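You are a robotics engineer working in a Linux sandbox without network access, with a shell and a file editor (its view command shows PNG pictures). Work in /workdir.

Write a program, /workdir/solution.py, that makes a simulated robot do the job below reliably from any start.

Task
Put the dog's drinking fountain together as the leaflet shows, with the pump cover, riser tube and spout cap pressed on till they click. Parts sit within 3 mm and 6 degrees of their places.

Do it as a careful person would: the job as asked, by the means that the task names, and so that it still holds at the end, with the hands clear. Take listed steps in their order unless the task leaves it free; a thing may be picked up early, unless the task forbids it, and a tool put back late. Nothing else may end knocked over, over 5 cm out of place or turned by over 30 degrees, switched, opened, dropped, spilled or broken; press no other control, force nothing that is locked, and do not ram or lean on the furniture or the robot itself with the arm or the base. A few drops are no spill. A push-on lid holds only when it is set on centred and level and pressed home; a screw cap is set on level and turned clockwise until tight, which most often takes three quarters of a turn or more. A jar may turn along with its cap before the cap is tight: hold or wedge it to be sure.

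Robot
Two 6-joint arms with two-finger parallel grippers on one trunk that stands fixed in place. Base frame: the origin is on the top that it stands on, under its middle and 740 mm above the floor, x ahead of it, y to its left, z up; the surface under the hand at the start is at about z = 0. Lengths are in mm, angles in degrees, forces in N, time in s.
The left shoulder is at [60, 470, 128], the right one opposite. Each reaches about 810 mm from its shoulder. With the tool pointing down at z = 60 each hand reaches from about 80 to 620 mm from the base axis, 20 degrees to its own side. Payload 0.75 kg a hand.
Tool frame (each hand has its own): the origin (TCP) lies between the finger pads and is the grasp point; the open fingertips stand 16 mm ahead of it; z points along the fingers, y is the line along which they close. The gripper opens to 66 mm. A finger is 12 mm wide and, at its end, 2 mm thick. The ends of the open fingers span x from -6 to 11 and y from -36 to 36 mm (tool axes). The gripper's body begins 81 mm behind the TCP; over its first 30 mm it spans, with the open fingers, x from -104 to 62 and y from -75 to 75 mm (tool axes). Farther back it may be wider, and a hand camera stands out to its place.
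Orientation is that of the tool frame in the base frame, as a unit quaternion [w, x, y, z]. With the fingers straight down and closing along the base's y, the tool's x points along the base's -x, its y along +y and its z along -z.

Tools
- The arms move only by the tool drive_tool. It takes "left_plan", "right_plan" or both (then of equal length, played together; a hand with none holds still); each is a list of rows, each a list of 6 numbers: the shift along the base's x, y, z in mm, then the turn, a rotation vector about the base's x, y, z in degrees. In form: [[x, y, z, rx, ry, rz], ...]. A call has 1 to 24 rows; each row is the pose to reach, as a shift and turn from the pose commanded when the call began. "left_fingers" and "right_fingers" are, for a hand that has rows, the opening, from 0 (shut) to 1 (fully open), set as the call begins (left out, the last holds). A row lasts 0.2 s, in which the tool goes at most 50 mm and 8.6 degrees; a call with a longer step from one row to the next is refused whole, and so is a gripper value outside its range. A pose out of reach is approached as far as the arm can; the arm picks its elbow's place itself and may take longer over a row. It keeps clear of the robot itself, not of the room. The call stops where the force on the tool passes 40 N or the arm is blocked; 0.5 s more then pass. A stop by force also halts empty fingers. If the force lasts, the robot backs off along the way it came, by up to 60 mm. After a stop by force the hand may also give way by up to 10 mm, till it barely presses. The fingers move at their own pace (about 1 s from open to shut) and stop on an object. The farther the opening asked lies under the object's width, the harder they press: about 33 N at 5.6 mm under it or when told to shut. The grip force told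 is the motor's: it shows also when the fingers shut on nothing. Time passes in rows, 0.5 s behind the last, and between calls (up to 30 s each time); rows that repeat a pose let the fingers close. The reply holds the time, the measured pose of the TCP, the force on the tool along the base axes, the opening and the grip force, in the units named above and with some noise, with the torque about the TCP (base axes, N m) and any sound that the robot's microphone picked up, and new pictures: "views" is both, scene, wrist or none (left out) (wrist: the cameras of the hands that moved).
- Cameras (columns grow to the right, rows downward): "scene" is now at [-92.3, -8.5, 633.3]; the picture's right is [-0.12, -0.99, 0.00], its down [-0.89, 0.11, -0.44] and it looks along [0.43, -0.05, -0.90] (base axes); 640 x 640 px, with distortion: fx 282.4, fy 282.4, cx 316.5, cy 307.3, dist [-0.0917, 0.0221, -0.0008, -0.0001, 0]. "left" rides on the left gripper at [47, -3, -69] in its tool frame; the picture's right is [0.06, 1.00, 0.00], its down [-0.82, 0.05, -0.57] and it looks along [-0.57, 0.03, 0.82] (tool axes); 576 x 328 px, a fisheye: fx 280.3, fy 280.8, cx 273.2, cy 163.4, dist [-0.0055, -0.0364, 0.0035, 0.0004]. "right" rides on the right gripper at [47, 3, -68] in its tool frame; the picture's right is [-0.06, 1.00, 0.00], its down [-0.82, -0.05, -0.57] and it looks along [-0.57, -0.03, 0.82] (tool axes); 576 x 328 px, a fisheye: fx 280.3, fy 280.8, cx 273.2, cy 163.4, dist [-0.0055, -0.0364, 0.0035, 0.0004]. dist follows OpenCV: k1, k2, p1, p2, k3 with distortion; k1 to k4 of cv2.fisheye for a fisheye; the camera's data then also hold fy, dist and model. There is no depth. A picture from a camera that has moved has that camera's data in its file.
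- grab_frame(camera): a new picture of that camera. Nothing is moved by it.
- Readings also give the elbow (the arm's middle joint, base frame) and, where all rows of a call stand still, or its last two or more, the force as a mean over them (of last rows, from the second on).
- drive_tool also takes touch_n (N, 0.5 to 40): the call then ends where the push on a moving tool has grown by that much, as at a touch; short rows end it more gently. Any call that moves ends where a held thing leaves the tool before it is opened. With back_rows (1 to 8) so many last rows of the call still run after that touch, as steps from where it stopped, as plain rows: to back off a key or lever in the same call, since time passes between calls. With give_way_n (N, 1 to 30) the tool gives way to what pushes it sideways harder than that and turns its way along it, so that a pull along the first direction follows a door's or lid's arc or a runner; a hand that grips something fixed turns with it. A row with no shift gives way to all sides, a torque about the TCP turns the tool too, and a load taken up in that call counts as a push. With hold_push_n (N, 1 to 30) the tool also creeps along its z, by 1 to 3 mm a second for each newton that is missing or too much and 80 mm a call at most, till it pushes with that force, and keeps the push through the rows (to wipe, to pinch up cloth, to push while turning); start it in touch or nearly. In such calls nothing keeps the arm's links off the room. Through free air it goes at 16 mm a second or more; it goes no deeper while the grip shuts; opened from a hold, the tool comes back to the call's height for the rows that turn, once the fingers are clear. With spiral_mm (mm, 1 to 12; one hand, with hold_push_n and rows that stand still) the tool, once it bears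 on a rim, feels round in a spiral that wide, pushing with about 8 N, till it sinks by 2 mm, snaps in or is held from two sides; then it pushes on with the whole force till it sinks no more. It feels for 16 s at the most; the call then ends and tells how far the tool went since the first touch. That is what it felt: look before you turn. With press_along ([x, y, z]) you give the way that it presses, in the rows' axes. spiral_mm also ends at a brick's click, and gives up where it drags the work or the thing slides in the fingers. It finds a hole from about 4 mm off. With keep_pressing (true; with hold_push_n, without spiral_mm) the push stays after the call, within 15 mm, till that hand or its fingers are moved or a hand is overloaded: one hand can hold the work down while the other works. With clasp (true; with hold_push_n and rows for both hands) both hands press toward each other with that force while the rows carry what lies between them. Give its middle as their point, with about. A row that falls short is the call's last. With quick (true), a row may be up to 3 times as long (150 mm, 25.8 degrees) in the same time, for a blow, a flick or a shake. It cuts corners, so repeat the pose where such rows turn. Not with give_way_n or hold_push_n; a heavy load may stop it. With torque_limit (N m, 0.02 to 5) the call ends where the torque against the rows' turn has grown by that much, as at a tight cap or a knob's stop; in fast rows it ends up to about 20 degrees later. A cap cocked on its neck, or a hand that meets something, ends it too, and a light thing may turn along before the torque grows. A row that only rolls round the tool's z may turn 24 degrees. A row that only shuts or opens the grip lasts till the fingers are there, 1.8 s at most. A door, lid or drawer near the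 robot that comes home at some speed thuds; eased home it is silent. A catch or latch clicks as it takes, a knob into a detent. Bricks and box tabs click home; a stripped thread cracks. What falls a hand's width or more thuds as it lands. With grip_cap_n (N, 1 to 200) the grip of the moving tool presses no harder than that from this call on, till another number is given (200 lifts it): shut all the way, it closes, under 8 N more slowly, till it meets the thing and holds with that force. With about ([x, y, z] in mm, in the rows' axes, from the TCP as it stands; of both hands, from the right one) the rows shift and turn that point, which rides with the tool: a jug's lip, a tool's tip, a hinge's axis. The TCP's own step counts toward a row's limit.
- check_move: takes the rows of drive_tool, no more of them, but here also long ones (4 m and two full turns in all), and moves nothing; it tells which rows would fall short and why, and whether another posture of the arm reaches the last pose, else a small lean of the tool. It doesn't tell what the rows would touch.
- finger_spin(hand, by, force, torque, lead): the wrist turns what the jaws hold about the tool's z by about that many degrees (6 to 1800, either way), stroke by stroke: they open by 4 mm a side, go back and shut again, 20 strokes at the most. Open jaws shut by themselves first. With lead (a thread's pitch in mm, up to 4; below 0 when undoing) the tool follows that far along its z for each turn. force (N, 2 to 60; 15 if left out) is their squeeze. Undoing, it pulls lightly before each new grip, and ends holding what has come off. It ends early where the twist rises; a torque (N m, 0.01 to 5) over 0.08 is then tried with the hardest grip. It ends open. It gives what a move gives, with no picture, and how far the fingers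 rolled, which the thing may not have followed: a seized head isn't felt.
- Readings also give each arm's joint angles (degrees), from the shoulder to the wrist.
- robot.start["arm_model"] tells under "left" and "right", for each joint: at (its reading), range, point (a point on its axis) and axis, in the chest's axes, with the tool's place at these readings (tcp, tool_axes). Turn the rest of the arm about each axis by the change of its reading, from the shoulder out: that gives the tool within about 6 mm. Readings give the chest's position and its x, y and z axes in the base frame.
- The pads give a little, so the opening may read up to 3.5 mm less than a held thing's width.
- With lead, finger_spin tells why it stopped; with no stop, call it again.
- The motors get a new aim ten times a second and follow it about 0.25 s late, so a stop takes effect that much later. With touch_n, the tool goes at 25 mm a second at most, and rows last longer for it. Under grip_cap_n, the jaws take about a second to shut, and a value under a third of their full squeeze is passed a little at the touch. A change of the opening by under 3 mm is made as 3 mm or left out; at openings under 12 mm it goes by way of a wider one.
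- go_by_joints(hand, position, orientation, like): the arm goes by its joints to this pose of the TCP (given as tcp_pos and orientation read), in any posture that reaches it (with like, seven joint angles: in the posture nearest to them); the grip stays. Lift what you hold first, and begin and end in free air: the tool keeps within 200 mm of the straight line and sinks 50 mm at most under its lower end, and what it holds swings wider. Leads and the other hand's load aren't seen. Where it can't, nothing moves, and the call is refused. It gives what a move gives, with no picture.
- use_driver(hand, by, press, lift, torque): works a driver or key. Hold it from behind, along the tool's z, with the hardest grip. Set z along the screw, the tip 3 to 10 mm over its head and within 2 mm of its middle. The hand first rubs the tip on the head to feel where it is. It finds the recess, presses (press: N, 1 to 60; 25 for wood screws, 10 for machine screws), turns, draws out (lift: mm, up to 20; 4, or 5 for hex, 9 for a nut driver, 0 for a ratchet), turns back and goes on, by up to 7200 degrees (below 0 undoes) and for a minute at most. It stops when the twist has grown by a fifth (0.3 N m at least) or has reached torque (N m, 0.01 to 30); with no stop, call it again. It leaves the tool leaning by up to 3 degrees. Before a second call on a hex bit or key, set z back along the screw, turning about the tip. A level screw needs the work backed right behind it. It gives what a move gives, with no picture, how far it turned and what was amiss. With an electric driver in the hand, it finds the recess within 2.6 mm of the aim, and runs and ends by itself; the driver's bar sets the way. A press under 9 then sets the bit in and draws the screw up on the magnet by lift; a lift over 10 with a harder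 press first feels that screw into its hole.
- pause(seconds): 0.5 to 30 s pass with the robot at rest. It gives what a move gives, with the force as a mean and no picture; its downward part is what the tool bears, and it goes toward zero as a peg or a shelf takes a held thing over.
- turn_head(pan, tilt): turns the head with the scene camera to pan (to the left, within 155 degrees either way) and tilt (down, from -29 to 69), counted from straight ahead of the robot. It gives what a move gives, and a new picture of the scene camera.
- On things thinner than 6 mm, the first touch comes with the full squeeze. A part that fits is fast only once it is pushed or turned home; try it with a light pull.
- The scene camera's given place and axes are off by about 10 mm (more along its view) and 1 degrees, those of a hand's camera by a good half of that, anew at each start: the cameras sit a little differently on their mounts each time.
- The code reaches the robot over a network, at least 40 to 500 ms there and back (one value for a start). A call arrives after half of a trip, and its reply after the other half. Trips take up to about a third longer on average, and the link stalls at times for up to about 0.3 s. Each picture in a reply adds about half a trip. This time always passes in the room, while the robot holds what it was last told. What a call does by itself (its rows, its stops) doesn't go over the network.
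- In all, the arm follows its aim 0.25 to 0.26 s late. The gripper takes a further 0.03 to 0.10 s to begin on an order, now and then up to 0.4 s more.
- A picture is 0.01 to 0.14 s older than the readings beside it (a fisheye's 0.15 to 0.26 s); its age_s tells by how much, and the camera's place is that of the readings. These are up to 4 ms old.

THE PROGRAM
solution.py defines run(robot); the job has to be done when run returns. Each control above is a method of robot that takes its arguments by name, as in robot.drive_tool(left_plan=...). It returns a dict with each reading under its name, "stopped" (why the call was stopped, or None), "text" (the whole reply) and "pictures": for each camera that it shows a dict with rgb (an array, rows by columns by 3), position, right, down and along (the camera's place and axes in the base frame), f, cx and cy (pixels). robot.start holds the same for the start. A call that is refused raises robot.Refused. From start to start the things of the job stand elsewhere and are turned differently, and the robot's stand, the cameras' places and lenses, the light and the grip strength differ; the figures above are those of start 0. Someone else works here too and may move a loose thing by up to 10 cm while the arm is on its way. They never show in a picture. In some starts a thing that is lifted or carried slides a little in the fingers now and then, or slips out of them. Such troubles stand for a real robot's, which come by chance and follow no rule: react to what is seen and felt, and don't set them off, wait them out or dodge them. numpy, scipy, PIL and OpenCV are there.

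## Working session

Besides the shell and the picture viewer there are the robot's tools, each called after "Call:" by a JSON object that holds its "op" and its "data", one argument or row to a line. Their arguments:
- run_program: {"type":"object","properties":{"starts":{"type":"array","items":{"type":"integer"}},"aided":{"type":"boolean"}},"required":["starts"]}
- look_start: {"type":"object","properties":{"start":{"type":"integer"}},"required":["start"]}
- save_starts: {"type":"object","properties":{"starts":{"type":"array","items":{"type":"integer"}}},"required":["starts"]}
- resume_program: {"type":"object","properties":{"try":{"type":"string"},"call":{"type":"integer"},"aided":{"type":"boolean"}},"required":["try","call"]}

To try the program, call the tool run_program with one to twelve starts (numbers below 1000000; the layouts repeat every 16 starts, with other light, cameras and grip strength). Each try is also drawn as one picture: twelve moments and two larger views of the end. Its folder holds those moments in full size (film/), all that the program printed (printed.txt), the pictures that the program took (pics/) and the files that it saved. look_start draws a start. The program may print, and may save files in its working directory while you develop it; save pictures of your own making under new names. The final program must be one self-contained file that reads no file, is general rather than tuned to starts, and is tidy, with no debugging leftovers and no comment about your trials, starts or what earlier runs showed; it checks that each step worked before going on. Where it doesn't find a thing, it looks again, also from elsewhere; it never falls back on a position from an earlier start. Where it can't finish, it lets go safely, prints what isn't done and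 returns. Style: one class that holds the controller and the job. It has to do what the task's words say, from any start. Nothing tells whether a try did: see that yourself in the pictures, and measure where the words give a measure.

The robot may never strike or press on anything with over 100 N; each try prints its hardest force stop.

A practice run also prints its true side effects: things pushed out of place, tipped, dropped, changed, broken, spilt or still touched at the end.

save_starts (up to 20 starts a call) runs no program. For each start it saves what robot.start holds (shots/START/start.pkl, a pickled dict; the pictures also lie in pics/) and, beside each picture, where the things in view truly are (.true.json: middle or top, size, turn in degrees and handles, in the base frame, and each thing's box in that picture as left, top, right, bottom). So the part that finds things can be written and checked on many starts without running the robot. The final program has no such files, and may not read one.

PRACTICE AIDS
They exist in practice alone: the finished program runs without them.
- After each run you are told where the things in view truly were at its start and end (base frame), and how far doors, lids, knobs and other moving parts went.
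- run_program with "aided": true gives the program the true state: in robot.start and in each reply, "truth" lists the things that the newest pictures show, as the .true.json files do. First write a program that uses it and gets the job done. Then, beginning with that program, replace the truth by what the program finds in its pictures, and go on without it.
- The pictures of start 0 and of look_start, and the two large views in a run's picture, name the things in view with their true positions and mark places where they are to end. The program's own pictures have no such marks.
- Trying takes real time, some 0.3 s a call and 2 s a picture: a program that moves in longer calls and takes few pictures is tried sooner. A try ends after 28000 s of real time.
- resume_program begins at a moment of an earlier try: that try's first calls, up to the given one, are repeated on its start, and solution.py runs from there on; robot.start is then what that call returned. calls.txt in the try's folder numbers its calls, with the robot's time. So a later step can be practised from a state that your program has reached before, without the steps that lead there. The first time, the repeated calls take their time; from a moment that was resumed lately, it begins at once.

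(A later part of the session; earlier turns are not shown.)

```bash
cd /tmp/play; awk -F'[][]' '$2>=440 && $2<=520' 2_1_basin-pump-60_basin-tray-80_basin-cap-90/mylog.txt | cut -c1-210 | head -40; echo ------; awk -F'[][]' '$2>=535 && $2<=700' 11_1_basin-impeller-12_basin-riser-7_basin-lid-30_slip-filter-high-180/mylog.txt | cut -c1-210 | head -60; echo; grep -n -B3 -A6 "no clear way" 1_1_move-riser-80-90_move-lid-100_move-filter-60/mylog.txt | cut -c1-250
```

```text
[448] grip [ 0.6 -0.1  0.5] 30.7
[450]    WORLD SHOVE fountain basin by [-67.  43.   0.] lean 0
[460] aimed [-0.1  0.  66.3] true [ 67.  -43.5  66.    0.1] Fz 0.2 true-est [ 67.  -43.5  -0.5]
[470] down [ 0.7 -1.  29.3] true [ 67.6 -44.2  26.9   1.3] Fz 9.4
[473] down [ 0.2 -1.4 29. ] true [ 67.  -44.4  25.5   1.9] Fz 9.6
[476] down [ 2.8 -4.7 29.6] true [ 69.7 -47.6  24.4   2.9] Fz 11.5
[484] aimed [-0.6  1.4 66.4] true [ 66.5 -42.   65.9   0.1] Fz 1.4 true-est [ 67.  -43.4  -0.5]
[493] down [ 1.   0.4 29.1] true [ 67.9 -42.8  27.1   1. ] Fz 9.4
[497] down [ 1.3 -0.7 29. ] true [ 68.2 -43.8  26.1   1.6] Fz 6.9
[505] aimed [ 0.4 -1.5 66.4] true [ 67.5 -44.9  65.9   0.1] Fz 2.0 true-est [ 67.  -43.5  -0.5]
------
[545] grip [-0.1  0.2  0.6] 39.7
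[547]    WORLD SHOVE fountain basin by [-13. -27.   0.] lean 0
[557] aimed [-0.2  0.1 41.6] true [12.9 27.1 41.4  0. ] Fz 3.6 true-est [13.1 27.  -0.2]
[565]    WORLD COLLISION of held steel lid by 21
[566]   !! drive_tool {'stopped': 'force'}
[566] down [-0.4  0.3  3.8] true [12.7 27.3  2.9  0.5] Fz 2.3
[566] rests [-0.4  0.3  3.8] true [12.7 27.3  2.9  0.5] Fz 2.3
[570] placed steel lid [-0.5  0.3  3.8] lean 0.04 sup 0.7 col 1.0 true [12.7 27.3  3.7  0. ]
[585] tips [-0.4  0.3 -0.5] 0.8
[588] placed steel lid [-0.5  0.4  3.7] lean 0.03 sup 0.69 col 1.0 true [12.7 27.3  3.7  0. ]
[588] state 588 spout cap
[588] plan spout cap left tilts 0.0 0.0 yaws 315 295 roll 0.0 cost 0.0 
[604] grip [-0.  -0.1  0.7] 36.7
[610] observe steel lid 0.72 [-0.6  0.2  3.7]
[615] aimed [-0.1 -0.  14.5] true [13.2 27.1 14.5  0.3] Fz 1.2 true-est [13.2 27.1 -0. ]
[619] down [-0.1  0.1  0.1] true [13.1 27.2  0.1  0.2] Fz 1.2
[620] press 8.0 [ 0.   0.1 -2.2] [0.2 0.1 0. ] [0, 0, 1.7]
[621] press 12.0 [ 0.3  0.2 -2.8] [0.3 0.2 0. ] [0, 0, np.float64(7.9)]
[622] press 16.0 [ 0.3  0.2 -2.8] [0.3 0.2 0. ] [0, 0, np.float64(13.4)]
[623] press 20.0 [ 0.3  0.2 -2.8] [0.4 0.1 0. ] [0, 0, np.float64(14.2)]
[624] press 24.0 [ 0.4  0.2 -2.8] [ 0.4 -0.   0. ] [0, 0, np.float64(21.0)]
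[625] press 28.0 [ 0.4  0.3 -2.8] [ 0.5 -0.2  0.1] [0, 0, np.float64(21.7)]
[626] press 32.0 [ 0.5  0.2 -2.8] [ 0.6 -0.3  0.1] [0, 0, np.float64(27.5)]
[627] press 36.0 [ 0.5  0.3 -2.8] [ 0.7 -0.4  0.1] [0, 0, np.float64(31.9)]
[628] press 38.0 [ 0.6  0.3 -2.9] [ 0.8 -0.6  0.2] [0, 0, np.float64(32.7)]
[629] press 40.0 [ 0.6  0.3 -2.9] [ 0.9 -0.7  0.2] [0, 0, np.float64(37.1)]
[630] press 42.0 [ 0.7  0.4 -3. ] [ 1.  -0.9  0.3] [0, 0, np.float64(38.8)]
[631] press 44.0 [ 0.8  0.5 -3. ] [ 1.2 -1.1  0.4] [0, 0, np.float64(39.5)]
[632] rests [ 0.6  0.6 -2.6] true [13.7 27.4 -3.   1.4] Fz 5.6
[636] placed spout cap [ 0.6  0.4 -2.9] lean 0.15 sup 0.79 col 1.0 true [13.7 27.5 -2.7  0. ]
[645] tips [-0.2  0.1  0.4] 1.0
[646] press 8.0 [ 0.  -0.1 -2. ] [0.2 0.1 0. ] [0, 0, 0.1]
[647] press 12.0 [ 0.   0.8 -6.9] [0.8 0.4 0. ] [0, 0, np.float64(8.2)]
[659] tips [-0.   0.1  0.5] 2.7
[660] press 8.0 [ 0.1 -0.1 -2.1] [0.2 0.1 0. ] [0, 0, 1.4]
[661] press 12.0 [-0.1  0.9 -7.1] [0.9 0.4 0. ] [0, 0, np.float64(6.6)]
[664] MISHAP the spout cap does not click
[672] observe basin UNSEEN
[672] observe filter tray UNSEEN
[679] inspect [263.3 -15.3 107.2] spout cap mid [262.6 -15.7 146. ] lean 0.0 head 0.0 true [277.1  12.2 124.3   0. ] [((18.0), 0, 0), ((17.9), 0, 0), ((9.8), 180, 0), ((5.9), 0, 0)]
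[679] plan spout cap right tilts 0.0 0.0 yaws 65 65 roll 0.0 cost 0.0 
[683] observe spout cap 0.8 [ 1.4  0.9 -8.9]
[688] observe spout cap 0.79 [ 0.9  1.6 -5.5]
[693] grip [-0.5 -0.2  0.3] 36.7

14-[121] grip [-0.7 -0.1  0.5] 21.7
15-[123] load sup 0.85 chi 4.25 SLID [ 2.3 -0.1  3.8] [-7.6  0.1]
16-[123] route gap -7.54 corners 3 [array([480.7, -46.8,  81.9]), array([ 409.7, -185. ,  156.1]), array([340.6, -37.6, 156.4])]
17:[123] MISHAP the right hand has no clear way
18-[124] load sup 0.88 chi 4.58 SLID [ 2.4 -0.1  4. ] [-7.8  0.1]
19-[127] route gap 17.12 corners 3 [array([480.6, -47.1,  84.3]), array([ 474.6, -142.7,  173.4]), array([ 250., -470.,  230.])]
20-[136] load sup 0.93 chi 4.81 SLID [ 2.6 -0.   3.9] [-8.1  0.1]
21-[142] load sup 0.93 chi 4.7 SLID [ 2.5 -0.   4. ] [-8.   0.1]
22-[153] observe impeller 0.99 [-0.4 -0.1  5.4]
23-[153] plan impeller right tilts 0.0 0.0 yaws 30 55 roll 0.0 cost 0.0 
```

```bash
cd /workdir; cat dev/world.py
```

```text
"""A rough offline stand-in for the simulator: ray-cast pictures, quasi-static contact, scripted troubles."""
import sys, os, pickle, glob, numpy as np, cv2, importlib.util
from types import SimpleNamespace as NS
from scipy.spatial.transform import Rotation
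def load_solution(path='/workdir/solution.py'):
    spec = importlib.util.spec_from_file_location('sol', path); S = importlib.util.module_from_spec(spec); spec.loader.exec_module(S); return S
TRUE = ('fountain basin', 'fountain pump', 'pump impeller', 'pump cover', 'foam sleeve', 'riser tube', 'filter tray', 'carbon filter', 'steel lid', 'spout cap')
RGB = dict(blue=(70, 120, 185), black=(38, 38, 42), red=(200, 30, 28), grey=(125, 127, 132), yellow=(225, 205, 85), white=(252, 252, 255), green=(45, 135, 75), orange=(235, 115, 25))
def layout(n):
    L = pickle.load(open(glob.glob(f'/workdir/runs/*_start{16 + n % 16}/log.pkl')[0], 'rb')); T = {}
    for t, r in L:
        for x in r.get('truth') or []: T[(x['name'], round(x['centre'][0]), round(x['centre'][1]))] = x
    return L[0][1], list(T.values())
def rays(lens, shape):
    v, u = np.mgrid[:shape[0], :shape[1]]; x, y = (u - lens['cx']) / lens['f'], (v - lens['cy']) / lens['fy']; k = lens['dist']
    if lens['model'] == 'fisheye':
        r = np.hypot(x, y) + 1e-9; a = r.copy()
        for _ in range(12): a2 = a * a; a = r / (1 + a2 * (k[0] + a2 * (k[1] + a2 * (k[2] + a2 * k[3]))))
        return np.dstack([np.sin(a) * x / r, np.sin(a) * y / r, np.cos(a)])
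    p = cv2.undistortPointsIter(np.dstack([x, y]).reshape(-1, 1, 2), np.eye(3), np.array(k), None, None, (1, 30, 0)).reshape(shape[0], shape[1], 2)
    p = np.dstack([p, np.ones(shape[:2])]); return p / np.linalg.norm(p, axis=2, keepdims=True)
class World:
    class Refused(Exception): pass
    def __init__(s, S, n, seed=0, trouble=None):
        s.S, s.rng, s.trouble, s.n, s.t, s.events, s.seen_events = S, np.random.default_rng(seed), trouble, 0, 0.0, [], set()
        st, T = layout(n); s.parts = dict(zip(TRUE, (S.BASIN, S.PUMP, S.IMPELLER, S.COVER, S.FOAM, S.RISER, S.TRAY, S.FILTER, S.LID, S.CAP)))
        s.things = [NS(name=x['name'], part=s.parts[x['name']], pos=np.array([*x['centre'][:2], 0.]), R=S.spin(2, x['yaw']), engaged=False, clicked=False, need=s.rng.uniform(8, 26)) for x in T if x['name'] in s.parts]
        l = [x for x in T if x['name'] == 'leaflet'][0]; s.leaf = (np.array([*l['centre'][:2], 0]) + S.spin(2, l['yaw'] + 90) @ [-96, 0, 0], S.spin(2, l['yaw'] + 90))
        s.lens = {c: {k: v for k, v in p.items() if k != 'rgb'} for c, p in st['pictures'].items()}; s.rays = {c: rays(s.lens[c], st['pictures'][c]['rgb'].shape) for c in s.lens}
        s.arm = {}
        for h in S.HANDS:
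            w, x, y, z = st[h + '_orientation']; pose = np.array(st[h + '_tcp_pos'], float), Rotation.from_quat([x, y, z, w]).as_matrix(); m = S.relative(pose, S.given_pose(s.lens[h]))
            s.arm[h] = NS(q=S.joints_for(h, pose), cmd=pose, op=66., want=66., err=S.ARM_SPREAD * s.rng.normal(0, .5, 20), given=m, held=None, rel=None, F=0.,
                          mount=S.compose(m, (s.rng.normal(0, 1, 3) * [2.5, 2.5, 6], S.turn(s.rng.normal(0, .4, 3)))))
        s.head_err = (s.rng.normal(0, 1, 3) * [5, 5, 10], S.turn(s.rng.normal(0, .6, 3))); s.head = S.given_pose(s.lens['scene']); s.heard = []
        s.wood = (cv2.GaussianBlur(s.rng.normal(0, 1, (1500, 1500)).astype(np.float32), (0, 0), sigmaX=1.5, sigmaY=25) * .35 + 1)
        s.start = s.reply(['left', 'right', 'scene'])
    def get(s, part): return [t for t in s.things if t.part is part]
    def say(s, text, once=None):
        if once is None or (once, s.n // 6) not in s.seen_events: s.events.append(f'[{s.n}] {text}'); s.S._say('   WORLD', text) if hasattr(s.S, '_say') else print(s.events[-1])
        s.seen_events.add((once, s.n // 6))
    def tool(s, h): return s.S.true_tool_pose(h, s.arm[h].q, s.arm[h].err)
    # ---- pictures
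    def render(s, cam, eye):
        S = s.S; D = s.rays[cam] @ eye[1].T; o = eye[0]; shape = D.shape; D = D.reshape(-1, 3)
        t = np.where(D[:, 2] < -1e-3, -o[2] / np.minimum(D[:, 2], -1e-3), 1e5); P = o + t[:, None] * D
        col = np.array([125, 100, 73.]) * s.wood[(P[:, 0] + 500).clip(0, 1499).astype(int), (P[:, 1] + 750).clip(0, 1499).astype(int)][:, None]
        col[(np.abs(P[:, 0] - 340) > 420) | (np.abs(P[:, 1]) > 700)] = (90, 92, 96)
        ol, Dl = (o - s.leaf[0]) @ s.leaf[1], D @ s.leaf[1]; a = np.radians(S.LEAFLET_LEAN); nl = np.array([np.cos(a), 0, -np.sin(a)]); tl = -(ol @ nl) / (Dl @ nl + 1e-9); Pl = ol + tl[:, None] * Dl
        hit = (tl > 0) & (tl < t) & (np.abs(Pl[:, 1]) < 210) & (Pl[:, 2] > 0) & (Pl[:, 2] < 265); t[hit] = tl[hit]; col[hit] = (215, 215, 215)
        L = S.unit(np.array([.4, .3, .85]))
        pole = NS(part=NS(profile=np.array([(0, 0), (50, 0), (50, 55), (28, 55), (28, 500), (0, 500.)]), radius=50, height=500, colour='black'), pos=np.zeros(3), R=np.eye(3))
        for th in s.things + [pole] * (cam != "scene"):
            part = th.part; c = th.pos + th.R[:, 2] * part.height / 2 - o; rad = np.hypot(part.radius, part.height / 2); along = D @ c
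            idx = np.flatnonzero((c @ c - along ** 2 < rad ** 2) & (along > -rad))
            if not len(idx): continue
            p, d = (o - th.pos) @ th.R, D[idx] @ th.R; dz_ = np.where(np.abs(d[:, 2]) < 1e-6, 1e-6, d[:, 2]); best = t[idx].copy(); seg = np.full(len(idx), -1)
            prof = part.profile; delta = np.roll(prof, -1, 0) - prof
            for k, ((r0, z0), (dr, dz)) in enumerate(zip(prof, delta)):
                if r0 == 0 and dr == 0: continue
                t0, t1 = (z0 - p[2]) / dz_, dz / dz_; x0, y0, x1, y1 = p[0] + t0 * d[:, 0], p[1] + t0 * d[:, 1], t1 * d[:, 0], t1 * d[:, 1]
                A, B, C = x1 * x1 + y1 * y1 - dr * dr, x0 * x1 + y0 * y1 - r0 * dr, x0 * x0 + y0 * y0 - r0 * r0; A = np.where(np.abs(A) < 1e-12, 1e-12, A); Q = B * B - A * C; rt = np.sqrt(np.maximum(Q, 0))
                for sh in ((-B + rt) / A, (-B - rt) / A):
                    tt = t0 + sh * t1; ok = (Q > 0) & (sh >= 0) & (sh <= 1) & (tt > 5) & (tt < best); best[ok] = tt[ok]; seg[ok] = k
            m = seg >= 0
            if not m.any(): continue
            X = p + best[m, None] * d[m]; rr = np.hypot(X[:, 0], X[:, 1]) + 1e-9; nn = S.unit(delta[seg[m]]); N = np.c_[X[:, 0] / rr * nn[:, 1], X[:, 1] / rr * nn[:, 1], -nn[:, 0]] @ th.R.T
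            shade = (.62 + .26 * np.maximum(N @ L, 0) + .12 * np.abs((N * D[idx[m]]).sum(1))) * (1 - .08 * ((seg[m] + 2) % 3))
            if part is S.TRAY:
                H = np.vstack([S.POCKET_HOLES + [55, 0, 0], S.POCKET_HOLES - [55, 0, 0]]); pd = np.hypot(np.abs(X[:, 0]) - 55, X[:, 1]); inp = (pd < 28) & (N[:, 2] > .9)
                Xf = X[inp] + d[m][inp] * ((3.2 - X[inp, 2]) / d[m][inp, 2])[:, None]
                shade[inp] *= np.where(np.linalg.norm(Xf[:, None, :2] - H[:, :2], axis=2).min(1) < 2, .3, .9) if inp.any() else 1
                best[np.flatnonzero(m)[inp]] += 7
            t[idx[m]] = best[m]; col[idx[m]] = np.array(RGB[part.colour], float) * shade[:, None]
            if part is S.IMPELLER: col[idx[m][X[:, 2] < 17.9]] = 55 * shade[X[:, 2] < 17.9, None]
        im = col.reshape(shape).clip(0, 255).astype(np.uint8)
        if cam != 'scene':
            a = s.arm[cam]
            for side in (1, -1):
                c = ((S.FINGER + [0, a.op / 2, 0]) * [1, side, 1] - a.mount[0]) @ a.mount[1]; flat = c[:, :2] / np.maximum(c[:, 2:], 5); hull = cv2.convexHull(flat.astype(np.float32))[:, 0]
                ring = np.vstack([np.linspace(u, v, 24) for u, v in zip(hull, np.roll(hull, -1, 0))])
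                cv2.fillPoly(im, [(S.project(s.lens[cam], np.c_[ring, np.ones(len(ring))]) * 16).round().astype(int)], (22, 22, 24), cv2.LINE_AA, 4)
        return (cv2.GaussianBlur(im.astype(np.float32), (0, 0), .8) + s.rng.normal(0, 2, shape)).clip(0, 255).astype(np.uint8)
    def reply(s, cams=(), stopped=None, **extra):
        S = s.S; r = dict(stopped=stopped, text='', time_s=s.t, **extra)
        if s.heard: r['heard'] = ', '.join(s.heard); s.heard = []
        for h, a in s.arm.items():
            p, R = S.tool_pose(h, a.q); x, y, z, w = Rotation.from_matrix(R).as_quat()
            r.update({h + '_tcp_pos': list(p.round(1)), h + '_orientation': [w, x, y, z], h + '_opening': round(a.op, 1), h + '_force': [0, 0, round(a.F + s.rng.uniform(0, 4), 1)]})
        r['pictures'] = {}
        for c in cams:
            given = s.head if c == 'scene' else S.compose(S.tool_pose(c, s.arm[c].q), s.arm[c].given); true = S.compose(s.head, s.head_err) if c == 'scene' else S.compose(s.tool(c), s.arm[c].mount)
            r['pictures'][c] = dict(s.lens[c], position=given[0], right=given[1][:, 0], down=given[1][:, 1], along=given[1][:, 2], rgb=s.render(c, true))
        r['truth'] = [dict(name=t.name, centre=list(t.pos + t.R[:, 2] * t.part.height / 2), tilt=S.lean((0, t.R)), yaw=0, foot_top_z=[s.lowest(t), 0]) for t in s.things]
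        return r
    def lowest(s, t): return t.pos[2] + (t.part.profile @ [-np.hypot(*t.R[:2, 2]), t.R[2, 2]]).min()
    def turn_head(s, pan, tilt):
        s.n += 1; s.t += 1.5; S = s.S; R = S.spin(2, pan) @ S.spin(1, tilt) @ np.array([[0, 0, 1], [-1, 0, 0], [0, -1, 0.]]); s.head = np.array([-82., 0, 642]), R
        return s.reply(['scene'])
    # ---- mechanics
    def seat(s, t):
        S = s.S; b = s.get(S.BASIN)[0].pos; i = [k for k, st in enumerate(S.STEPS) if st.part is t.part][0]; st = S.STEPS[i]
        if not all(any(u.engaged for u in s.get(o.part)) for o in S.STEPS[:i]): return st, None
        if t.part is S.FILTER:
            tray = s.get(S.TRAY)[0]; c = [tray.pos * [1, 1, 0] + k * 55 * tray.R[:, 0] * [1, 1, 0] + st.seat * S.UP for k in (1, -1)]
            c = [p for p in c if not any(u.engaged and u is not t and S.aside(u.pos - p) < 20 for u in s.get(S.FILTER))]
            return st, min(c, key=lambda p: S.aside(p - t.pos))
        return st, b + st.seat * S.UP
    def top_at(s, P, skip):
        S = s.S; top = np.zeros(len(P)); who = np.full(len(P), -1)
        for i, u in enumerate(s.things):
            if u is skip or S.lean((0, u.R)) % 180 > 5: continue
            r = S.aside(P - u.pos); near = r < u.part.radius
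            if near.any():
                a, b = u.part.profile * [1, u.R[2, 2]], np.roll(u.part.profile, -1, 0) * [1, u.R[2, 2]]; sh = (r[near, None] - a[:, 0]) / (b[:, 0] - a[:, 0] + 1e-9)
                z = np.where((sh >= 0) & (sh <= 1), a[:, 1] + sh * (b[:, 1] - a[:, 1]), -1e3).max(1) + u.pos[2]; k = np.flatnonzero(near)[z > top[near]]; top[k] = z[z > top[near]]; who[k] = i
        return top, who
    def rim(s, t):
        S = s.S; ring = S.spin(2, np.arange(0, 360, 20))[:, :, 0]
        return np.vstack([ring * r + z * S.UP for r, z in t.part.profile]) @ t.R.T + t.pos
    def penetration(s, t):
        """How far a thing lies below where it could rest."""
        S = s.S; st, seat = s.seat(t)
        if t.part is S.RISER and t.R[2, 2] < -.9:
            t.pos, t.R = S.reversed_pose(t.part, (t.pos, t.R)); t.wrong = not getattr(t, 'wrong', False)
            for a in s.arm.values():
                if a.held is t: a.rel = S.reversed_pose(t.part, a.rel)
        if seat is not None and S.lean((0, t.R)) < 8:
            room = {"foam sleeve": 4, "filter tray": 3, "steel lid": 3, "pump": 2.5, "carbon filter": 2.5}.get(t.part.name, 2.0); off, up = S.aside(t.pos - seat), t.pos[2] - seat[2]
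            if up > st.depth + 1: t.engaged = False
            elif off < room: t.engaged = True
            if t.engaged: return -up + (1.8 if st.clicks and not t.clicked else 0)
            if off < 12: return st.depth - 1 - up
        P = s.rim(t); return (s.top_at(P, t)[0] - P[:, 2]).max()
    def drop(s, t, topple=None):
        S = s.S; pitch = S.lean((0, t.R)); pen = s.penetration(t)
        if t.engaged: t.pos = s.seat(t)[1] + np.r_[s.rng.normal(0, .4, 2), 1.8 if s.seat(t)[0].clicks and not t.clicked else 0]; t.R = S.spin(2, S.heading_of(t.R[:, 0])); return
        if pen < -12: s.say(f'{t.name} falls {-pen:.0f}')
        head = S.heading_of(t.R[:, 2]); place = (t.pos + t.R[:, 2] * t.part.waist) * [1, 1, 0]; pitch = 0 if pitch < 35 else 180 if pitch > 150 else 90
        if topple is not None: pitch, head = topple, s.rng.uniform(0, 360)
        if pitch == 90 and t.part is S.IMPELLER: pitch = 74
        if pitch == 90 and t.part is S.FILTER and topple is None and s.rng.random() < .2: pitch = 180
        yaw = S.heading_of(t.R[:, 0]); t.pos, t.R = S.resting(t.part, place, pitch, head if pitch else yaw); P = s.rim(t); t.pos[2] += (s.top_at(P, t)[0] - P[:, 2]).max()
    def inside(s, t, P, grow=0.):
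        Q = (P - t.pos) @ t.R; r = np.hypot(Q[:, 0], Q[:, 1]); k = np.flatnonzero((r < t.part.radius) & (Q[:, 2] > 0) & (Q[:, 2] < t.part.height))
        return [cv2.pointPolygonTest(t.part.profile.astype(np.float32), (r[i], Q[i, 2]), True) for i in k]
    def contact(s, h):
        S = s.S; a = s.arm[h]; T = s.tool(h); pen, who = -1e3, None
        if a.held: a.held.pos, a.held.R = S.compose(T, a.rel); pen, who = s.penetration(a.held), a.held
        P = np.array([(x, k * (a.op / 2 + y), 16) for x in (-2, 7) for y in (.3, 2.5) for k in (1, -1)]) @ T[1].T + T[0]; top, w = s.top_at(P, a.held); d = top - P[:, 2]; d[d > 14] = -1
        if d.max() > pen: pen, who = d.max(), s.things[w[d.argmax()]] if w[d.argmax()] >= 0 else None
        return pen, who
    def row(s, h, pose):
        S = s.S; a = s.arm[h]; qc = S.joints_for(h, pose); note = None
        if not S.within_range(qc + 0) and not ((qc > S.JOINT_RANGE[0] - [4, 4, 20, 4, 4, 4]) & (qc < S.JOINT_RANGE[1] + 4)).all(): s.say(f'{h} out of reach {qc.round()}'); return 'reach'
        before = s.tool(h)[0]; J = (S.true_tool_pose(h, a.q + .01 * np.eye(6), a.err)[0] - before).T * 100; C = (np.degrees(J) / 1000 / S.STIFFNESS).T
        free = np.clip(a.q, qc - S.PLAY, qc + S.PLAY); fp = lambda q: S.true_tool_pose(h, q, a.err)[0]; who = None
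        if a.F > 3:
            f = np.linalg.solve(J @ C, before - fp(free)); f += np.linalg.solve(J @ C, before - fp(free + C @ f))
        if a.F > 3 and f[2] > 3 and np.hypot(*f[:2]) < .7 * f[2] and s.contact(h)[0] > -.3: a.q = free + C @ f; a.F = f[2] + 2; who = s.contact(h)[1]
        else:
            old, a.F = a.q, 0.; count = int(min(np.linalg.norm(fp(free) - before), 30) / 4) + 1 if s.contact(h)[0] > -30 else 1
            for share in np.arange(1, count + 1) / count:
                q = old + share * (free - old); a.q = q + C[:, 2] * a.F; pen, hit = s.contact(h)
                if pen > 20: s.say(f'COLLISION of held {hit and hit.name} by {pen:.0f}', 'held'); a.q = old; s.contact(h); return 'force'
                a.F = max(0., a.F + pen / (J[2] @ C[:, 2])); a.q = q + C[:, 2] * a.F; who = hit if a.F else None
            s.contact(h); a.F += 4 * (a.F > 0)
        if who and who.engaged and s.seat(who)[0].clicks and not who.clicked and a.F > who.need and not getattr(who, 'wrong', False):
            who.clicked = True; s.heard.append('snap'); who.pos = who.pos - [0, 0, 1.8]; a.q = a.q - np.linalg.pinv(J) @ [0, 0, 1.8]; s.contact(h)
        if a.F > 40: return 'force'
        T = s.tool(h); P = np.vstack([S.body_points(), S.finger_points(a.op)]) @ T[1].T + T[0]
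        for t in s.things:
            d = s.inside(t, P) if t is not a.held and np.linalg.norm(t.pos - T[0]) < 330 else []
            if d and max(d) > 1.5: s.say(f'COLLISION {h} with {t.name} by {max(d):.1f}', t.name)
        if P[:, 2].min() < -2: s.say('COLLISION table', 'table')
        if (S.aside(P) < 29).any(): s.say('COLLISION pole', 'pole')
    def fingers(s, h):
        S = s.S; a = s.arm[h]; T = s.tool(h)
        if a.held:
            if a.want > a.held.part.width: t, a.held = a.held, None; s.drop(t); a.op = a.want
            return
        if a.want < a.op:
            ys = np.arange(-a.op / 2, a.op / 2, 1.)
            for t in sorted(s.things, key=lambda t: -t.pos[2]):
                P = np.array([(2.5, y, z) for y in ys for z in (9, 13)]) @ T[1].T + T[0]; hit = np.array([bool(d) and d[0] > -1 for d in (s.inside(t, p[None]) for p in P)]) if np.linalg.norm(t.pos - T[0]) < 90 else np.zeros(1, bool)
                if hit.any() and t.part is not S.BASIN and a.want < (w := np.ptp(np.repeat(ys, 2)[hit]) + 1):
                    a.held = t; rel = S.relative(T, (t.pos, t.R)); axis = S.unit(rel[1][:, 2] * [1, 0, 1]); mid = rel[0] + rel[1][:, 2] * t.part.waist
                    R = S.turn(S.unit(np.cross(rel[1][:, 2], axis)) * S.angle_between(rel[1][:, 2], axis)) @ rel[1]; a.rel = (mid * [1, 0, 1] - R[:, 2] * t.part.waist, R)
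                    a.op = max(a.want, t.part.width - 1.3) if t.part is not S.FOAM else a.want
                    if abs(w - t.part.width) > 6: a.op = w; s.say(f'odd grip on {t.name} {w:.0f}')
                    return
        a.op = a.want
    def slip(s, h, topple=None, scatter=0):
        a = s.arm[h]; t, a.held = a.held, None; t.pos = t.pos + np.r_[s.rng.normal(0, scatter, 2), 0]; s.drop(t, topple); a.op = a.want; s.say(f'SLIP {t.name} -> {t.pos.round()} lean {s.S.lean((0, t.R)):.0f}')
    def shove(s, t, dist, topple=None):
        S = s.S
        for _ in range(500):
            d = S.spin(2, s.rng.uniform(0, 360))[:, 0] * dist; p = t.pos + d; mates = [u for u in s.things if t.part is S.BASIN and u.engaged]
            if S.aside(p) > 70 + t.part.radius and 60 < p[0] and ((p - s.leaf[0]) @ s.leaf[1])[0] < -t.part.radius - 5 and all(S.aside(p - u.pos) > u.part.radius + t.part.radius + 8 for u in s.things if u is not t and all(u is not m for m in mates) and u.pos[2] < 50):
                for u in mates + [t]: u.pos = u.pos + d
                if topple: s.drop(t, topple)
                s.say(f'SHOVE {t.name} by {d.round()} lean {S.lean((0, t.R)):.0f}'); return
            dist *= .995
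    def drive_tool(s, views=None, **k):
        S = s.S; s.n += 1; s.t += .8; stop, extra = None, {}; hands = [h for h in S.HANDS if h + '_plan' in k]
        if s.n > 4000: raise SystemExit('too many calls')
        for h in hands:
            a = s.arm[h]; rows = np.array(k[h + '_plan']); steps = np.diff(np.vstack([np.zeros(6), rows]), axis=0); Rs = np.concatenate([np.eye(3)[None], S.turn(rows[:, 3:])])
            if len(rows) > 24 or not np.isfinite(rows).all() or np.linalg.norm(steps[:, :3], axis=1).max() > 50 or np.linalg.norm(S.turn_between(Rs[:-1].copy()[0], Rs[1:]), axis=1)[0] > 8.6 or not 0 <= k.get(h + '_fingers', 0) <= 1: s.say('REFUSED'); raise s.Refused('bad rows')
            if h + '_fingers' in k: a.want = 66 * k[h + '_fingers']; s.fingers(h)
            start = a.cmd
            for r in rows:
                s.t += .2; a.cmd = start[0] + r[:3], S.turn(r[3:]) @ start[1]; why = s.row(h, a.cmd)
                if s.trouble: s.trouble(s, h)
                if why:
                    a.cmd = S.tool_pose(h, a.q); a.F = 0
                    if why == 'reach': extra['out of reach'] = True
                    else: stop = why
                    break
        return s.reply(hands if views == 'wrist' else (), stop, **extra)
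    def verdict(s):
        S = s.S; bad = []
        for t in s.things:
            if t.part is not S.BASIN and not (t.engaged and (t.clicked or not s.seat(t)[0].clicks) and all(a.held is not t for a in s.arm.values())): bad.append(t.name)
        return bad
```

```bash
cd /workdir; cat dev/moves.py; for r in 013_start0 013_start3 013_start6 013_start13 014_start32 014_start33 014_start38 014_start40 015_start37 015_start43 015_start45 015_start48 016_start51; do echo == $r; python3 dev/moves.py $r 2>&1 | head -6 | cut -c1-220; done
```

```text
"""When did things truly move, by the truth lists of an aided run."""
import pickle, sys, numpy as np
np.set_printoptions(suppress=True, precision=1, linewidth=220)
def moves(run, names=None, lo=0, hi=10**6, thr=2.5):
    start, calls = pickle.load(open(f"/workdir/runs/{run}/log.pkl", "rb"))
    last = {}
    for i, r in enumerate([start] + [c[2] for c in calls]):
        for n in {t["name"] for t in r.get("truth") or []}:
            now = [np.r_[t["centre"][:2], t["foot_top_z"][0], t["tilt"], t["yaw"]] for t in r["truth"] if t["name"] == n]
            for p in now:
                if n in last and (names is None or any(k in n for k in names)) and lo <= i <= hi:
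                    q = min(last[n][1], key=lambda q: np.linalg.norm(q[:3] - p[:3]))
                    if np.linalg.norm(q[:3] - p[:3]) > thr or abs((p[4] - q[4] + 180) % 360 - 180) > 3: print(i, f"(last seen {last[n][0]})", r.get("time_s"), n, q, "->", p)
            if len(now) >= len(last.get(n, (0, []))[1]): last[n] = (i, now)
if __name__ == "__main__":
    moves(sys.argv[1], sys.argv[2].split(",") if len(sys.argv) > 2 else None, *map(int, sys.argv[3:5]))
== 013_start0
33 (last seen 32) 80.5 fountain basin [284. -31.   0.   0. -93.] -> [ 260.  -58.   -1.    2. -122.]
34 (last seen 33) 81.4 fountain basin [ 260.  -58.   -1.    2. -122.] -> [ 254.  -63.   -1.    1. -112.]
41 (last seen 40) 89.6 fountain pump [ 84. -19.   0.   0. -88.] -> [ 80. -19.  14.   1. -88.]
43 (last seen 42) 94.1 fountain pump [ 80. -19.  14.   1. -88.] -> [ 82. -13. 180.   0. -88.]
44 (last seen 43) 96.9 fountain pump [ 82. -13. 180.   0. -88.] -> [  82. -140.  226.   10. -124.]
45 (last seen 44) 101.1 fountain pump [  82. -140.  226.   10. -124.] -> [ 116. -229.  182.    1.  175.]
== 013_start3
43 (last seen 42) 84.3 fountain pump [ 153.   89.    0.    0. -132.] -> [ 153.   86.   11.    1. -132.]
45 (last seen 44) 87.0 fountain pump [ 153.   86.   12.    1. -132.] -> [ 153.   89.  120.    1. -132.]
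46 (last seen 45) 90.2 fountain pump [ 153.   89.  120.    1. -132.] -> [ 351.  -30.  136.    0. -156.]
47 (last seen 46) 91.8 fountain pump [ 351.  -30.  136.    0. -156.] -> [ 347.  -35.   48.    1. -156.]
49 (last seen 48) 93.9 fountain pump [ 347.  -35.   48.    1. -156.] -> [ 350.  -33.   32.    1. -156.]
50 (last seen 49) 94.7 fountain pump [ 350.  -33.   32.    1. -156.] -> [ 351.  -34.   27.    1. -156.]
== 013_start6
44 (last seen 43) 86.8 fountain pump [ 222. -258.    0.    0. -111.] -> [ 223. -259.   25.    0. -111.]
46 (last seen 45) 89.6 fountain pump [ 223. -259.   25.    0. -111.] -> [ 225. -258.  129.    0. -111.]
47 (last seen 46) 92.6 fountain pump [ 225. -258.  129.    0. -111.] -> [ 280.  -90.  124.    0. -103.]
48 (last seen 47) 94.2 fountain pump [ 280.  -90.  124.    0. -103.] -> [ 278.  -91.   41.    1. -103.]
50 (last seen 49) 96.2 fountain pump [ 278.  -91.   41.    1. -103.] -> [ 278.  -91.   29.    0. -103.]
51 (last seen 50) 97.0 fountain pump [ 278.  -91.   29.    0. -103.] -> [ 278.  -91.   19.    0. -103.]
== 013_start13
44 (last seen 43) 95.2 fountain pump [158. 151.   0.   0.  31.] -> [158. 153.  24.   0.  31.]
46 (last seen 45) 98.1 fountain pump [158. 153.  24.   0.  31.] -> [157. 153. 114.   0.  31.]
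47 (last seen 46) 102.4 fountain pump [157. 153. 114.   0.  31.] -> [310. -28. 123.   1.  40.]
48 (last seen 47) 104.3 fountain pump [310. -28. 123.   1.  40.] -> [334. -42. 108.   1.  42.]
49 (last seen 48) 105.9 fountain pump [334. -42. 108.   1.  42.] -> [335. -36.  29.   2.  42.]
51 (last seen 50) 108.4 fountain pump [335. -36.  29.   2.  42.] -> [335. -38.  31.   0.  42.]
== 014_start32
== 014_start33
41 (last seen 40) 87.6 fountain pump [374. 146.   0.   0. 104.] -> [371. 149.  15.   1. 104.]
43 (last seen 42) 90.5 fountain pump [371. 148.  15.   1. 104.] -> [372. 147. 124.   1. 103.]
44 (last seen 43) 94.2 fountain pump [372. 147. 124.   1. 103.] -> [336. -40. 120.   1.  89.]
45 (last seen 44) 95.5 fountain pump [336. -40. 120.   1.  89.] -> [335. -41. 114.   1.  89.]
47 (last seen 46) 98.8 fountain pump [335. -41. 114.   1.  89.] -> [333. -38.  47.   1.  89.]
48 (last seen 47) 100.1 fountain pump [333. -38.  47.   1.  89.] -> [333. -37.  37.   1.  89.]
== 014_start38
43 (last seen 42) 88.7 fountain pump [ 222. -258.    0.    0. -110.] -> [ 222. -259.   25.    0. -111.]
45 (last seen 44) 91.6 fountain pump [ 222. -259.   25.    0. -111.] -> [ 221. -257.  126.    1. -111.]
46 (last seen 45) 94.7 fountain pump [ 221. -257.  126.    1. -111.] -> [ 281.  -87.  117.    1. -101.]
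47 (last seen 46) 95.8 fountain pump [ 281.  -87.  117.    1. -101.] -> [ 279.  -89.  114.    1. -101.]
49 (last seen 48) 98.9 fountain pump [ 279.  -89.  114.    1. -101.] -> [ 276.  -91.   53.    1. -100.]
50 (last seen 49) 100.2 fountain pump [ 276.  -91.   53.    1. -100.] -> [ 277.  -92.   43.    1. -100.]
== 014_start40
43 (last seen 42) 80.2 fountain pump [ 328. -199.    0.    0.   79.] -> [ 325. -201.   21.    1.   79.]
45 (last seen 44) 82.8 fountain pump [ 326. -201.   21.    1.   79.] -> [ 325. -200.  122.    1.   79.]
46 (last seen 45) 86.2 fountain pump [ 325. -200.  122.    1.   79.] -> [336. -37. 117.   1.  49.]
49 (last seen 48) 90.0 fountain pump [335. -37. 115.   0.  48.] -> [333. -40.  48.   1.  48.]
50 (last seen 49) 91.0 fountain pump [333. -40.  48.   1.  48.] -> [334. -42.  41.   0.  49.]
52 (last seen 51) 92.9 fountain pump [334. -42.  41.   0.  49.] -> [334. -42.  30.   0.  49.]
== 015_start37
42 (last seen 41) 92.7 fountain pump [ 103.  -65.    0.    0. -104.] -> [ 104.  -66.   17.    1. -104.]
44 (last seen 43) 96.0 fountain pump [ 104.  -66.   18.    1. -104.] -> [ 103.  -62.  142.    1. -104.]
45 (last seen 44) 97.8 fountain pump [ 103.  -62.  142.    1. -104.] -> [ 153.  -95.  144.    1. -104.]
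46 (last seen 45) 102.2 fountain pump [ 153.  -95.  144.    1. -104.] -> [287. -89. 141.   1. -59.]
48 (last seen 47) 104.5 fountain pump [287. -89. 141.   1. -59.] -> [290. -90. 127.   0. -58.]
50 (last seen 49) 108.2 fountain pump [290. -90. 127.   0. -58.] -> [288. -92.  46.   1. -58.]
== 015_start43
44 (last seen 43) 94.2 fountain pump [ 204.  270.    0.    0. -106.] -> [ 204.  271.   25.    0. -105.]
46 (last seen 45) 97.4 fountain pump [ 204.  271.   25.    0. -105.] -> [ 205.  271.  125.    0. -105.]
47 (last seen 46) 101.8 fountain pump [ 205.  271.  125.    0. -105.] -> [ 274.   17.  136.    1. -114.]
48 (last seen 47) 103.8 fountain pump [ 274.   17.  136.    1. -114.] -> [ 271.  -19.  116.    1. -116.]
51 (last seen 50) 108.5 fountain pump [ 271.  -19.  116.    1. -116.] -> [ 269.  -18.   50.    2. -116.]
52 (last seen 51) 109.8 fountain pump [ 269.  -18.   50.    2. -116.] -> [ 270.  -18.   39.    1. -116.]
== 015_start45
41 (last seen 40) 91.4 fountain pump [158. 151.   0.   0.  31.] -> [158. 153.   3.   0.  29.]
43 (last seen 42) 94.7 fountain pump [158. 153.   3.   0.  29.] -> [158. 151. 122.   0.  28.]
44 (last seen 43) 96.7 fountain pump [158. 151. 122.   0.  28.] -> [133.  80. 118.   0.  20.]
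45 (last seen 44) 98.6 fountain pump [133.  80. 118.   0.  20.] -> [130.  82.  19.   1.  19.]
47 (last seen 46) 100.6 fountain pump [130.  82.  19.   1.  19.] -> [130.  83.  11.   0.  19.]
48 (last seen 47) 101.5 fountain pump [130.  83.  11.   0.  19.] -> [130.  82.   6.   0.  19.]
== 015_start48
44 (last seen 43) 89.9 fountain pump [ 83. -23.  -1.   5. -89.] -> [ 82. -23.  19.   6. -89.]
46 (last seen 45) 94.1 fountain pump [ 82. -23.  19.   6. -89.] -> [ 82. -18. 190.   6. -89.]
47 (last seen 46) 95.6 fountain pump [ 82. -18. 190.   6. -89.] -> [139. -33. 185.   7. -89.]
48 (last seen 47) 99.4 fountain pump [139. -33. 185.   7. -89.] -> [ 174. -190.  163.    5. -112.]
49 (last seen 48) 103.4 fountain pump [ 174. -190.  163.    5. -112.] -> [  40. -256.  192.    8. -137.]
50 (last seen 49) 105.8 fountain pump [  40. -256.  192.    8. -137.] -> [  40. -260.   22.    7. -136.]
== 016_start51
34 (last seen 33) 87.4 fountain pump [ 153.   89.    0.    0. -132.] -> [ 207.  125.    0.    0. -138.]
77 (last seen 76) 174.1 fountain pump [ 207.  126.    0.    0. -138.] -> [ 207.  127.   20.    1. -138.]
79 (last seen 78) 177.4 fountain pump [ 207.  127.   20.    1. -138.] -> [ 206.  127.  124.    1. -138.]
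80 (last seen 79) 179.6 fountain pump [ 206.  127.  124.    1. -138.] -> [ 152.   27.  121.    1. -168.]
81 (last seen 80) 181.6 fountain pump [ 152.   27.  121.    1. -168.] -> [ 152.   28.   22.    1. -169.]
83 (last seen 82) 183.8 fountain pump [ 152.   28.   22.    1. -169.] -> [ 151.   30.   14.    1. -169.]
```

Call:
{"op": "run_program", "data": {
  "starts": [65,70,72,73,74,76,78,79],
  "aided": true
}}

```text
start 65: the program ran to its end; ended at 736 s after 553 calls; force stops 0; side effects: none; picture: runs/017_start65/film.png
truly, at the start (base frame, mm): fountain basin middle [335.0, -40.0, 52.0], turned -90.0 degrees; fountain pump middle [373.0, 146.0, 22.0], turned 104.0 degrees; foam sleeve middle [490.0, 146.0, 15.0], turned -20.0 degrees; filter tray middle [430.0, 369.0, 12.0], turned 28.0 degrees; carbon filter middle [186.0, -270.0, 9.0], turned -154.0 degrees; carbon filter middle [287.0, -200.0, 9.0], turned 128.0 degrees; steel lid middle [367.0, -486.0, 10.0], turned 56.0 degrees; pump cover middle [231.0, 295.0, 16.0], turned 160.0 degrees; riser tube middle [511.0, -105.0, 37.0], turned -105.0 degrees; spout cap middle [154.0, 241.0, 13.0], turned 160.0 degrees; leaflet middle [651.0, -46.0, 133.0], turned -90.0 degrees
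truly, at the end (base frame, mm): fountain basin middle [335.0, -40.0, 52.0], turned -90.0 degrees; steel lid middle [335.0, -40.0, 110.0], turned 71.0 degrees; spout cap middle [335.0, -40.0, 140.0], turned 100.0 degrees
Trouble with the spout cap: the spout cap is not where it was.
The fountain is put together.

start 70: the program ran to its end; ended at 845 s after 641 calls; force stops 0; side effects: none; picture: runs/017_start70/film.png
truly, at the start (base frame, mm): fountain basin middle [279.0, -89.0, 52.0], turned -89.0 degrees; fountain pump middle [222.0, -258.0, 22.0], turned -111.0 degrees; pump impeller middle [435.0, 21.0, 16.0], turned -97.0 degrees; foam sleeve middle [348.0, 68.0, 15.0], turned 95.0 degrees; filter tray middle [343.0, 228.0, 12.0], turned 176.0 degrees; carbon filter middle [101.0, -145.0, 9.0], turned 117.0 degrees; carbon filter middle [115.0, -272.0, 9.0], turned -114.0 degrees; steel lid middle [320.0, -520.0, 10.0], turned -56.0 degrees; pump cover middle [256.0, 79.0, 16.0], turned -107.0 degrees; riser tube middle [432.0, -225.0, 37.0], turned -71.0 degrees; spout cap middle [187.0, 213.0, 13.0], turned -51.0 degrees; leaflet middle [609.0, -47.0, 133.0], turned -91.0 degrees
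truly, at the end (base frame, mm): fountain basin middle [279.0, -89.0, 52.0], turned -89.0 degrees; steel lid middle [280.0, -89.0, 110.0], turned -41.0 degrees; riser tube middle [279.0, -89.0, 102.0], turned -46.0 degrees; spout cap middle [279.0, -89.0, 140.0], turned -96.0 degrees
Trouble with the filter tray: the filter tray is not where it was.
The fountain is put together.

start 72: the program ran to its end; ended at 896 s after 592 calls; force stops 0; side effects: none; picture: runs/017_start72/film.png
truly, at the start (base frame, mm): fountain basin middle [335.0, -40.0, 52.0], turned -90.0 degrees; fountain pump middle [328.0, -199.0, 22.0], turned 79.0 degrees; pump impeller middle [245.0, 166.0, 16.0], turned 176.0 degrees; foam sleeve middle [449.0, 120.0, 15.0], turned -157.0 degrees; filter tray middle [531.0, 312.0, 12.0], turned -36.0 degrees; carbon filter middle [499.0, -100.0, 9.0], turned 38.0 degrees; carbon filter middle [167.0, 41.0, 9.0], turned 89.0 degrees; steel lid middle [446.0, -419.0, 10.0], turned 106.0 degrees; pump cover middle [344.0, 122.0, 16.0], turned -5.0 degrees; riser tube middle [478.0, -216.0, 37.0], turned -85.0 degrees; spout cap middle [188.0, 254.0, 13.0], turned -40.0 degrees; leaflet middle [661.0, -56.0, 133.0], turned -90.0 degrees
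truly, at the end (base frame, mm): fountain basin middle [335.0, -40.0, 52.0], turned -90.0 degrees; steel lid middle [335.0, -39.0, 110.0], turned 176.0 degrees; riser tube middle [335.0, -40.0, 102.0], turned -60.0 degrees; spout cap middle [335.0, -40.0, 140.0], turned -91.0 degrees
Trouble with the impeller: the impeller is not where it was.
The fountain is put together.

start 73: the program ran to its end; ended at 923 s after 603 calls; force stops 1, the hardest at 40 N; side effects: none; picture: runs/017_start73/film.png
truly, at the start (base frame, mm): fountain basin middle [260.0, -126.0, 52.0], turned -91.0 degrees; fountain pump middle [130.0, 87.0, 22.0], turned 107.0 degrees; pump impeller middle [269.0, 28.0, 16.0], turned -54.0 degrees; foam sleeve middle [422.0, 0.0, 15.0], turned 104.0 degrees; filter tray middle [368.0, 173.0, 12.0], turned 1.0 degrees; carbon filter middle [186.0, -306.0, 9.0], turned 110.0 degrees; carbon filter middle [417.0, -156.0, 9.0], turned 11.0 degrees; steel lid middle [412.0, -468.0, 10.0], turned 162.0 degrees; pump cover middle [55.0, 172.0, 16.0], turned -111.0 degrees; riser tube middle [262.0, -265.0, 37.0], turned -67.0 degrees; spout cap middle [206.0, 204.0, 13.0], turned -149.0 degrees; leaflet middle [602.0, -85.0, 133.0], turned -89.0 degrees
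truly, at the end (base frame, mm): fountain basin middle [260.0, -126.0, 52.0], turned -91.0 degrees; steel lid middle [260.0, -126.0, 110.0], turned -93.0 degrees; riser tube middle [260.0, -125.0, 102.0], turned -97.0 degrees; spout cap middle [260.0, -125.0, 140.0], turned 166.0 degrees
The fountain is put together.

start 74: the program ran to its end; ended at 692 s after 505 calls; force stops 0; side effects: none; picture: runs/017_start74/film.png
truly, at the start (base frame, mm): fountain basin middle [290.0, -33.0, 52.0], turned 77.0 degrees; fountain pump middle [289.0, 164.0, 22.0], turned -4.0 degrees; pump impeller middle [470.0, -52.0, 16.0], turned 138.0 degrees; foam sleeve middle [472.0, 30.0, 15.0], turned -77.0 degrees; filter tray middle [476.0, 348.0, 12.0], turned -86.0 degrees; carbon filter middle [473.0, -144.0, 9.0], turned 165.0 degrees; carbon filter middle [335.0, -207.0, 9.0], turned -91.0 degrees; steel lid middle [290.0, -403.0, 10.0], turned 51.0 degrees; pump cover middle [142.0, 226.0, 16.0], turned 139.0 degrees; riser tube middle [434.0, -207.0, 37.0], turned -73.0 degrees; spout cap middle [406.0, 205.0, 13.0], turned 71.0 degrees; leaflet middle [655.0, -55.0, 133.0], turned -90.0 degrees
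truly, at the end (base frame, mm): fountain basin middle [290.0, -33.0, 52.0], turned 77.0 degrees; steel lid middle [290.0, -32.0, 110.0], turned 97.0 degrees; spout cap middle [290.0, -33.0, 140.0], turned 40.0 degrees
The fountain is put together.

start 76: the program ran to its end; ended at 3326 s after 1796 calls; force stops 0; side effects: none; picture: runs/017_start76/film.png
truly, at the start (base frame, mm): fountain basin middle [355.0, -56.0, 52.0], turned -96.0 degrees; fountain pump middle [205.0, 126.0, 22.0], turned 80.0 degrees; pump impeller middle [172.0, 213.0, 16.0], turned -133.0 degrees; foam sleeve middle [477.0, 120.0, 15.0], turned 147.0 degrees; filter tray middle [464.0, 363.0, 12.0], turned -35.0 degrees; carbon filter middle [293.0, -246.0, 9.0], turned 180.0 degrees; carbon filter middle [167.0, -135.0, 9.0], turned 142.0 degrees; steel lid middle [350.0, -432.0, 10.0], turned 93.0 degrees; pump cover middle [167.0, -53.0, 16.0], turned 11.0 degrees; riser tube middle [381.0, -223.0, 37.0], turned -70.0 degrees; spout cap middle [97.0, 339.0, 13.0], turned -27.0 degrees; leaflet middle [643.0, -87.0, 133.0], turned -91.0 degrees
truly, at the end (base frame, mm): fountain basin middle [354.0, -57.0, 52.0], turned -96.0 degrees; steel lid middle [355.0, -56.0, 110.0], turned 162.0 degrees; riser tube middle [355.0, -56.0, 102.0], turned -90.0 degrees; spout cap middle [355.0, -56.0, 140.0], turned -58.0 degrees
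Trouble with the pump: the pump slipped out of the fingers.
Trouble with the pump: the pump is nowhere to be seen.
Trouble with the pump: the pump is nowhere to be seen.
Trouble with the pump: the pump is not where it was.
Trouble with the pump: the pump is not where it was.
Trouble with the pump: the pump is not where it was.
Trouble with the pump: the pump is not where it was.
Trouble with the pump: the pump is not between the fingers.
Trouble with the pump: the pump is nowhere to be seen.
Trouble with the pump: the pump is nowhere to be seen.
Trouble with the pump: the pump is not where it was.
Trouble with the pump: the pump is not where it was.
Trouble with the pump: the pump is not between the fingers.
Trouble with the pump: the pump is nowhere to be seen.
Trouble with the pump: the pump is not where it was.
Trouble with the pump: the left hand has no clear way.
Trouble with the impeller: the impeller is not where it was.
The fountain is put together.

start 78: the program ran to its end; ended at 953 s after 613 calls; force stops 0; side effects: none; picture: runs/017_start78/film.png
truly, at the start (base frame, mm): fountain basin middle [323.0, -94.0, 52.0], turned 177.0 degrees; fountain pump middle [207.0, 71.0, 22.0], turned -108.0 degrees; pump impeller middle [149.0, -93.0, 16.0], turned -136.0 degrees; foam sleeve middle [135.0, 5.0, 15.0], turned -93.0 degrees; filter tray middle [304.0, 252.0, 12.0], turned 91.0 degrees; carbon filter middle [231.0, -265.0, 9.0], turned -53.0 degrees; carbon filter middle [80.0, -126.0, 9.0], turned -13.0 degrees; steel lid middle [310.0, -458.0, 10.0], turned -94.0 degrees; pump cover middle [14.0, 100.0, 16.0], turned 145.0 degrees; riser tube middle [310.0, -240.0, 37.0], turned -103.0 degrees; spout cap middle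 [62.0, 236.0, 13.0], turned 70.0 degrees; leaflet middle [557.0, -83.0, 133.0], turned -90.0 degrees
truly, at the end (base frame, mm): fountain basin middle [323.0, -94.0, 52.0], turned 177.0 degrees; steel lid middle [323.0, -94.0, 110.0], turned -44.0 degrees; riser tube middle [323.0, -94.0, 102.0], turned -133.0 degrees; spout cap middle [323.0, -94.0, 140.0], turned 99.0 degrees
Trouble with the filter tray: the filter tray slipped out of the fingers.
Trouble with the steel lid: the steel lid slipped out of the fingers.
The fountain is put together.

start 79: the program ran to its end; ended at 1726 s after 1031 calls; force stops 0; side effects: none; picture: runs/017_start79/film.png
truly, at the start (base frame, mm): fountain basin middle [285.0, -90.0, 52.0], turned -90.0 degrees; fountain pump middle [251.0, 97.0, 22.0], turned 116.0 degrees; pump impeller middle [144.0, 213.0, 16.0], turned 12.0 degrees; foam sleeve middle [414.0, 127.0, 15.0], turned -54.0 degrees; filter tray middle [497.0, 307.0, 12.0], turned -160.0 degrees; carbon filter middle [109.0, -80.0, 9.0], turned -179.0 degrees; carbon filter middle [221.0, -267.0, 9.0], turned 72.0 degrees; steel lid middle [359.0, -491.0, 10.0], turned -157.0 degrees; pump cover middle [435.0, -94.0, 16.0], turned 145.0 degrees; riser tube middle [358.0, -229.0, 37.0], turned -79.0 degrees; spout cap middle [137.0, 91.0, 13.0], turned -34.0 degrees; leaflet middle [589.0, -102.0, 133.0], turned -94.0 degrees
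truly, at the end (base frame, mm): fountain basin middle [285.0, -90.0, 52.0], turned -90.0 degrees; fountain pump middle [285.0, -91.0, 33.0], turned 109.0 degrees; foam sleeve middle [291.0, -117.0, 68.0], turned -159.0 degrees; filter tray middle [497.0, 307.0, 12.0], turned -160.0 degrees; carbon filter middle [109.0, -80.0, 9.0], turned -179.0 degrees; carbon filter middle [221.0, -267.0, 9.0], turned 72.0 degrees; steel lid middle [359.0, -491.0, 10.0], turned -157.0 degrees; pump cover middle [287.0, -102.0, 66.0], turned 16.0 degrees; riser tube middle [358.0, -229.0, 37.0], turned -79.0 degrees; spout cap middle [137.0, 91.0, 13.0], turned -34.0 degrees
Trouble with the foam sleeve: the foam sleeve is not where it was.
Trouble with the foam sleeve: the foam sleeve does not sit in its place.
Trouble with the foam sleeve: the foam sleeve slipped out of the fingers.
Trouble with the foam sleeve: the foam sleeve is not where it was.
Trouble with the foam sleeve: the foam sleeve is not where it was.
Trouble with the foam sleeve: the foam sleeve cannot be reached.
Trouble with the foam sleeve: the foam sleeve is not where it was.
Trouble with the foam sleeve: the foam sleeve cannot be reached.
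Trouble with the foam sleeve: the foam sleeve is not where it was.
Trouble with the foam sleeve: the foam sleeve is not where it was.
Trouble with the foam sleeve: the foam sleeve is not where it was.
Trouble with the foam sleeve: the foam sleeve is not where it was.
Trouble with the foam sleeve: the foam sleeve cannot be reached.
Trouble with the foam sleeve: the foam sleeve cannot be reached.
Trouble with the foam sleeve: the foam sleeve is nowhere to be seen.
Trouble with the foam sleeve: the foam sleeve cannot be reached.
Trouble with the foam sleeve: the foam sleeve is not where it was.
Trouble with the foam sleeve: the foam sleeve is not where it was.
Trouble with the foam sleeve: the foam sleeve is nowhere to be seen.
Trouble with the foam sleeve: the foam sleeve is nowhere to be seen.
Giving up: the foam sleeve could not be fitted.
Not fitted: foam sleeve, riser tube, filter tray, carbon filter, carbon filter, steel lid, spout cap.
```

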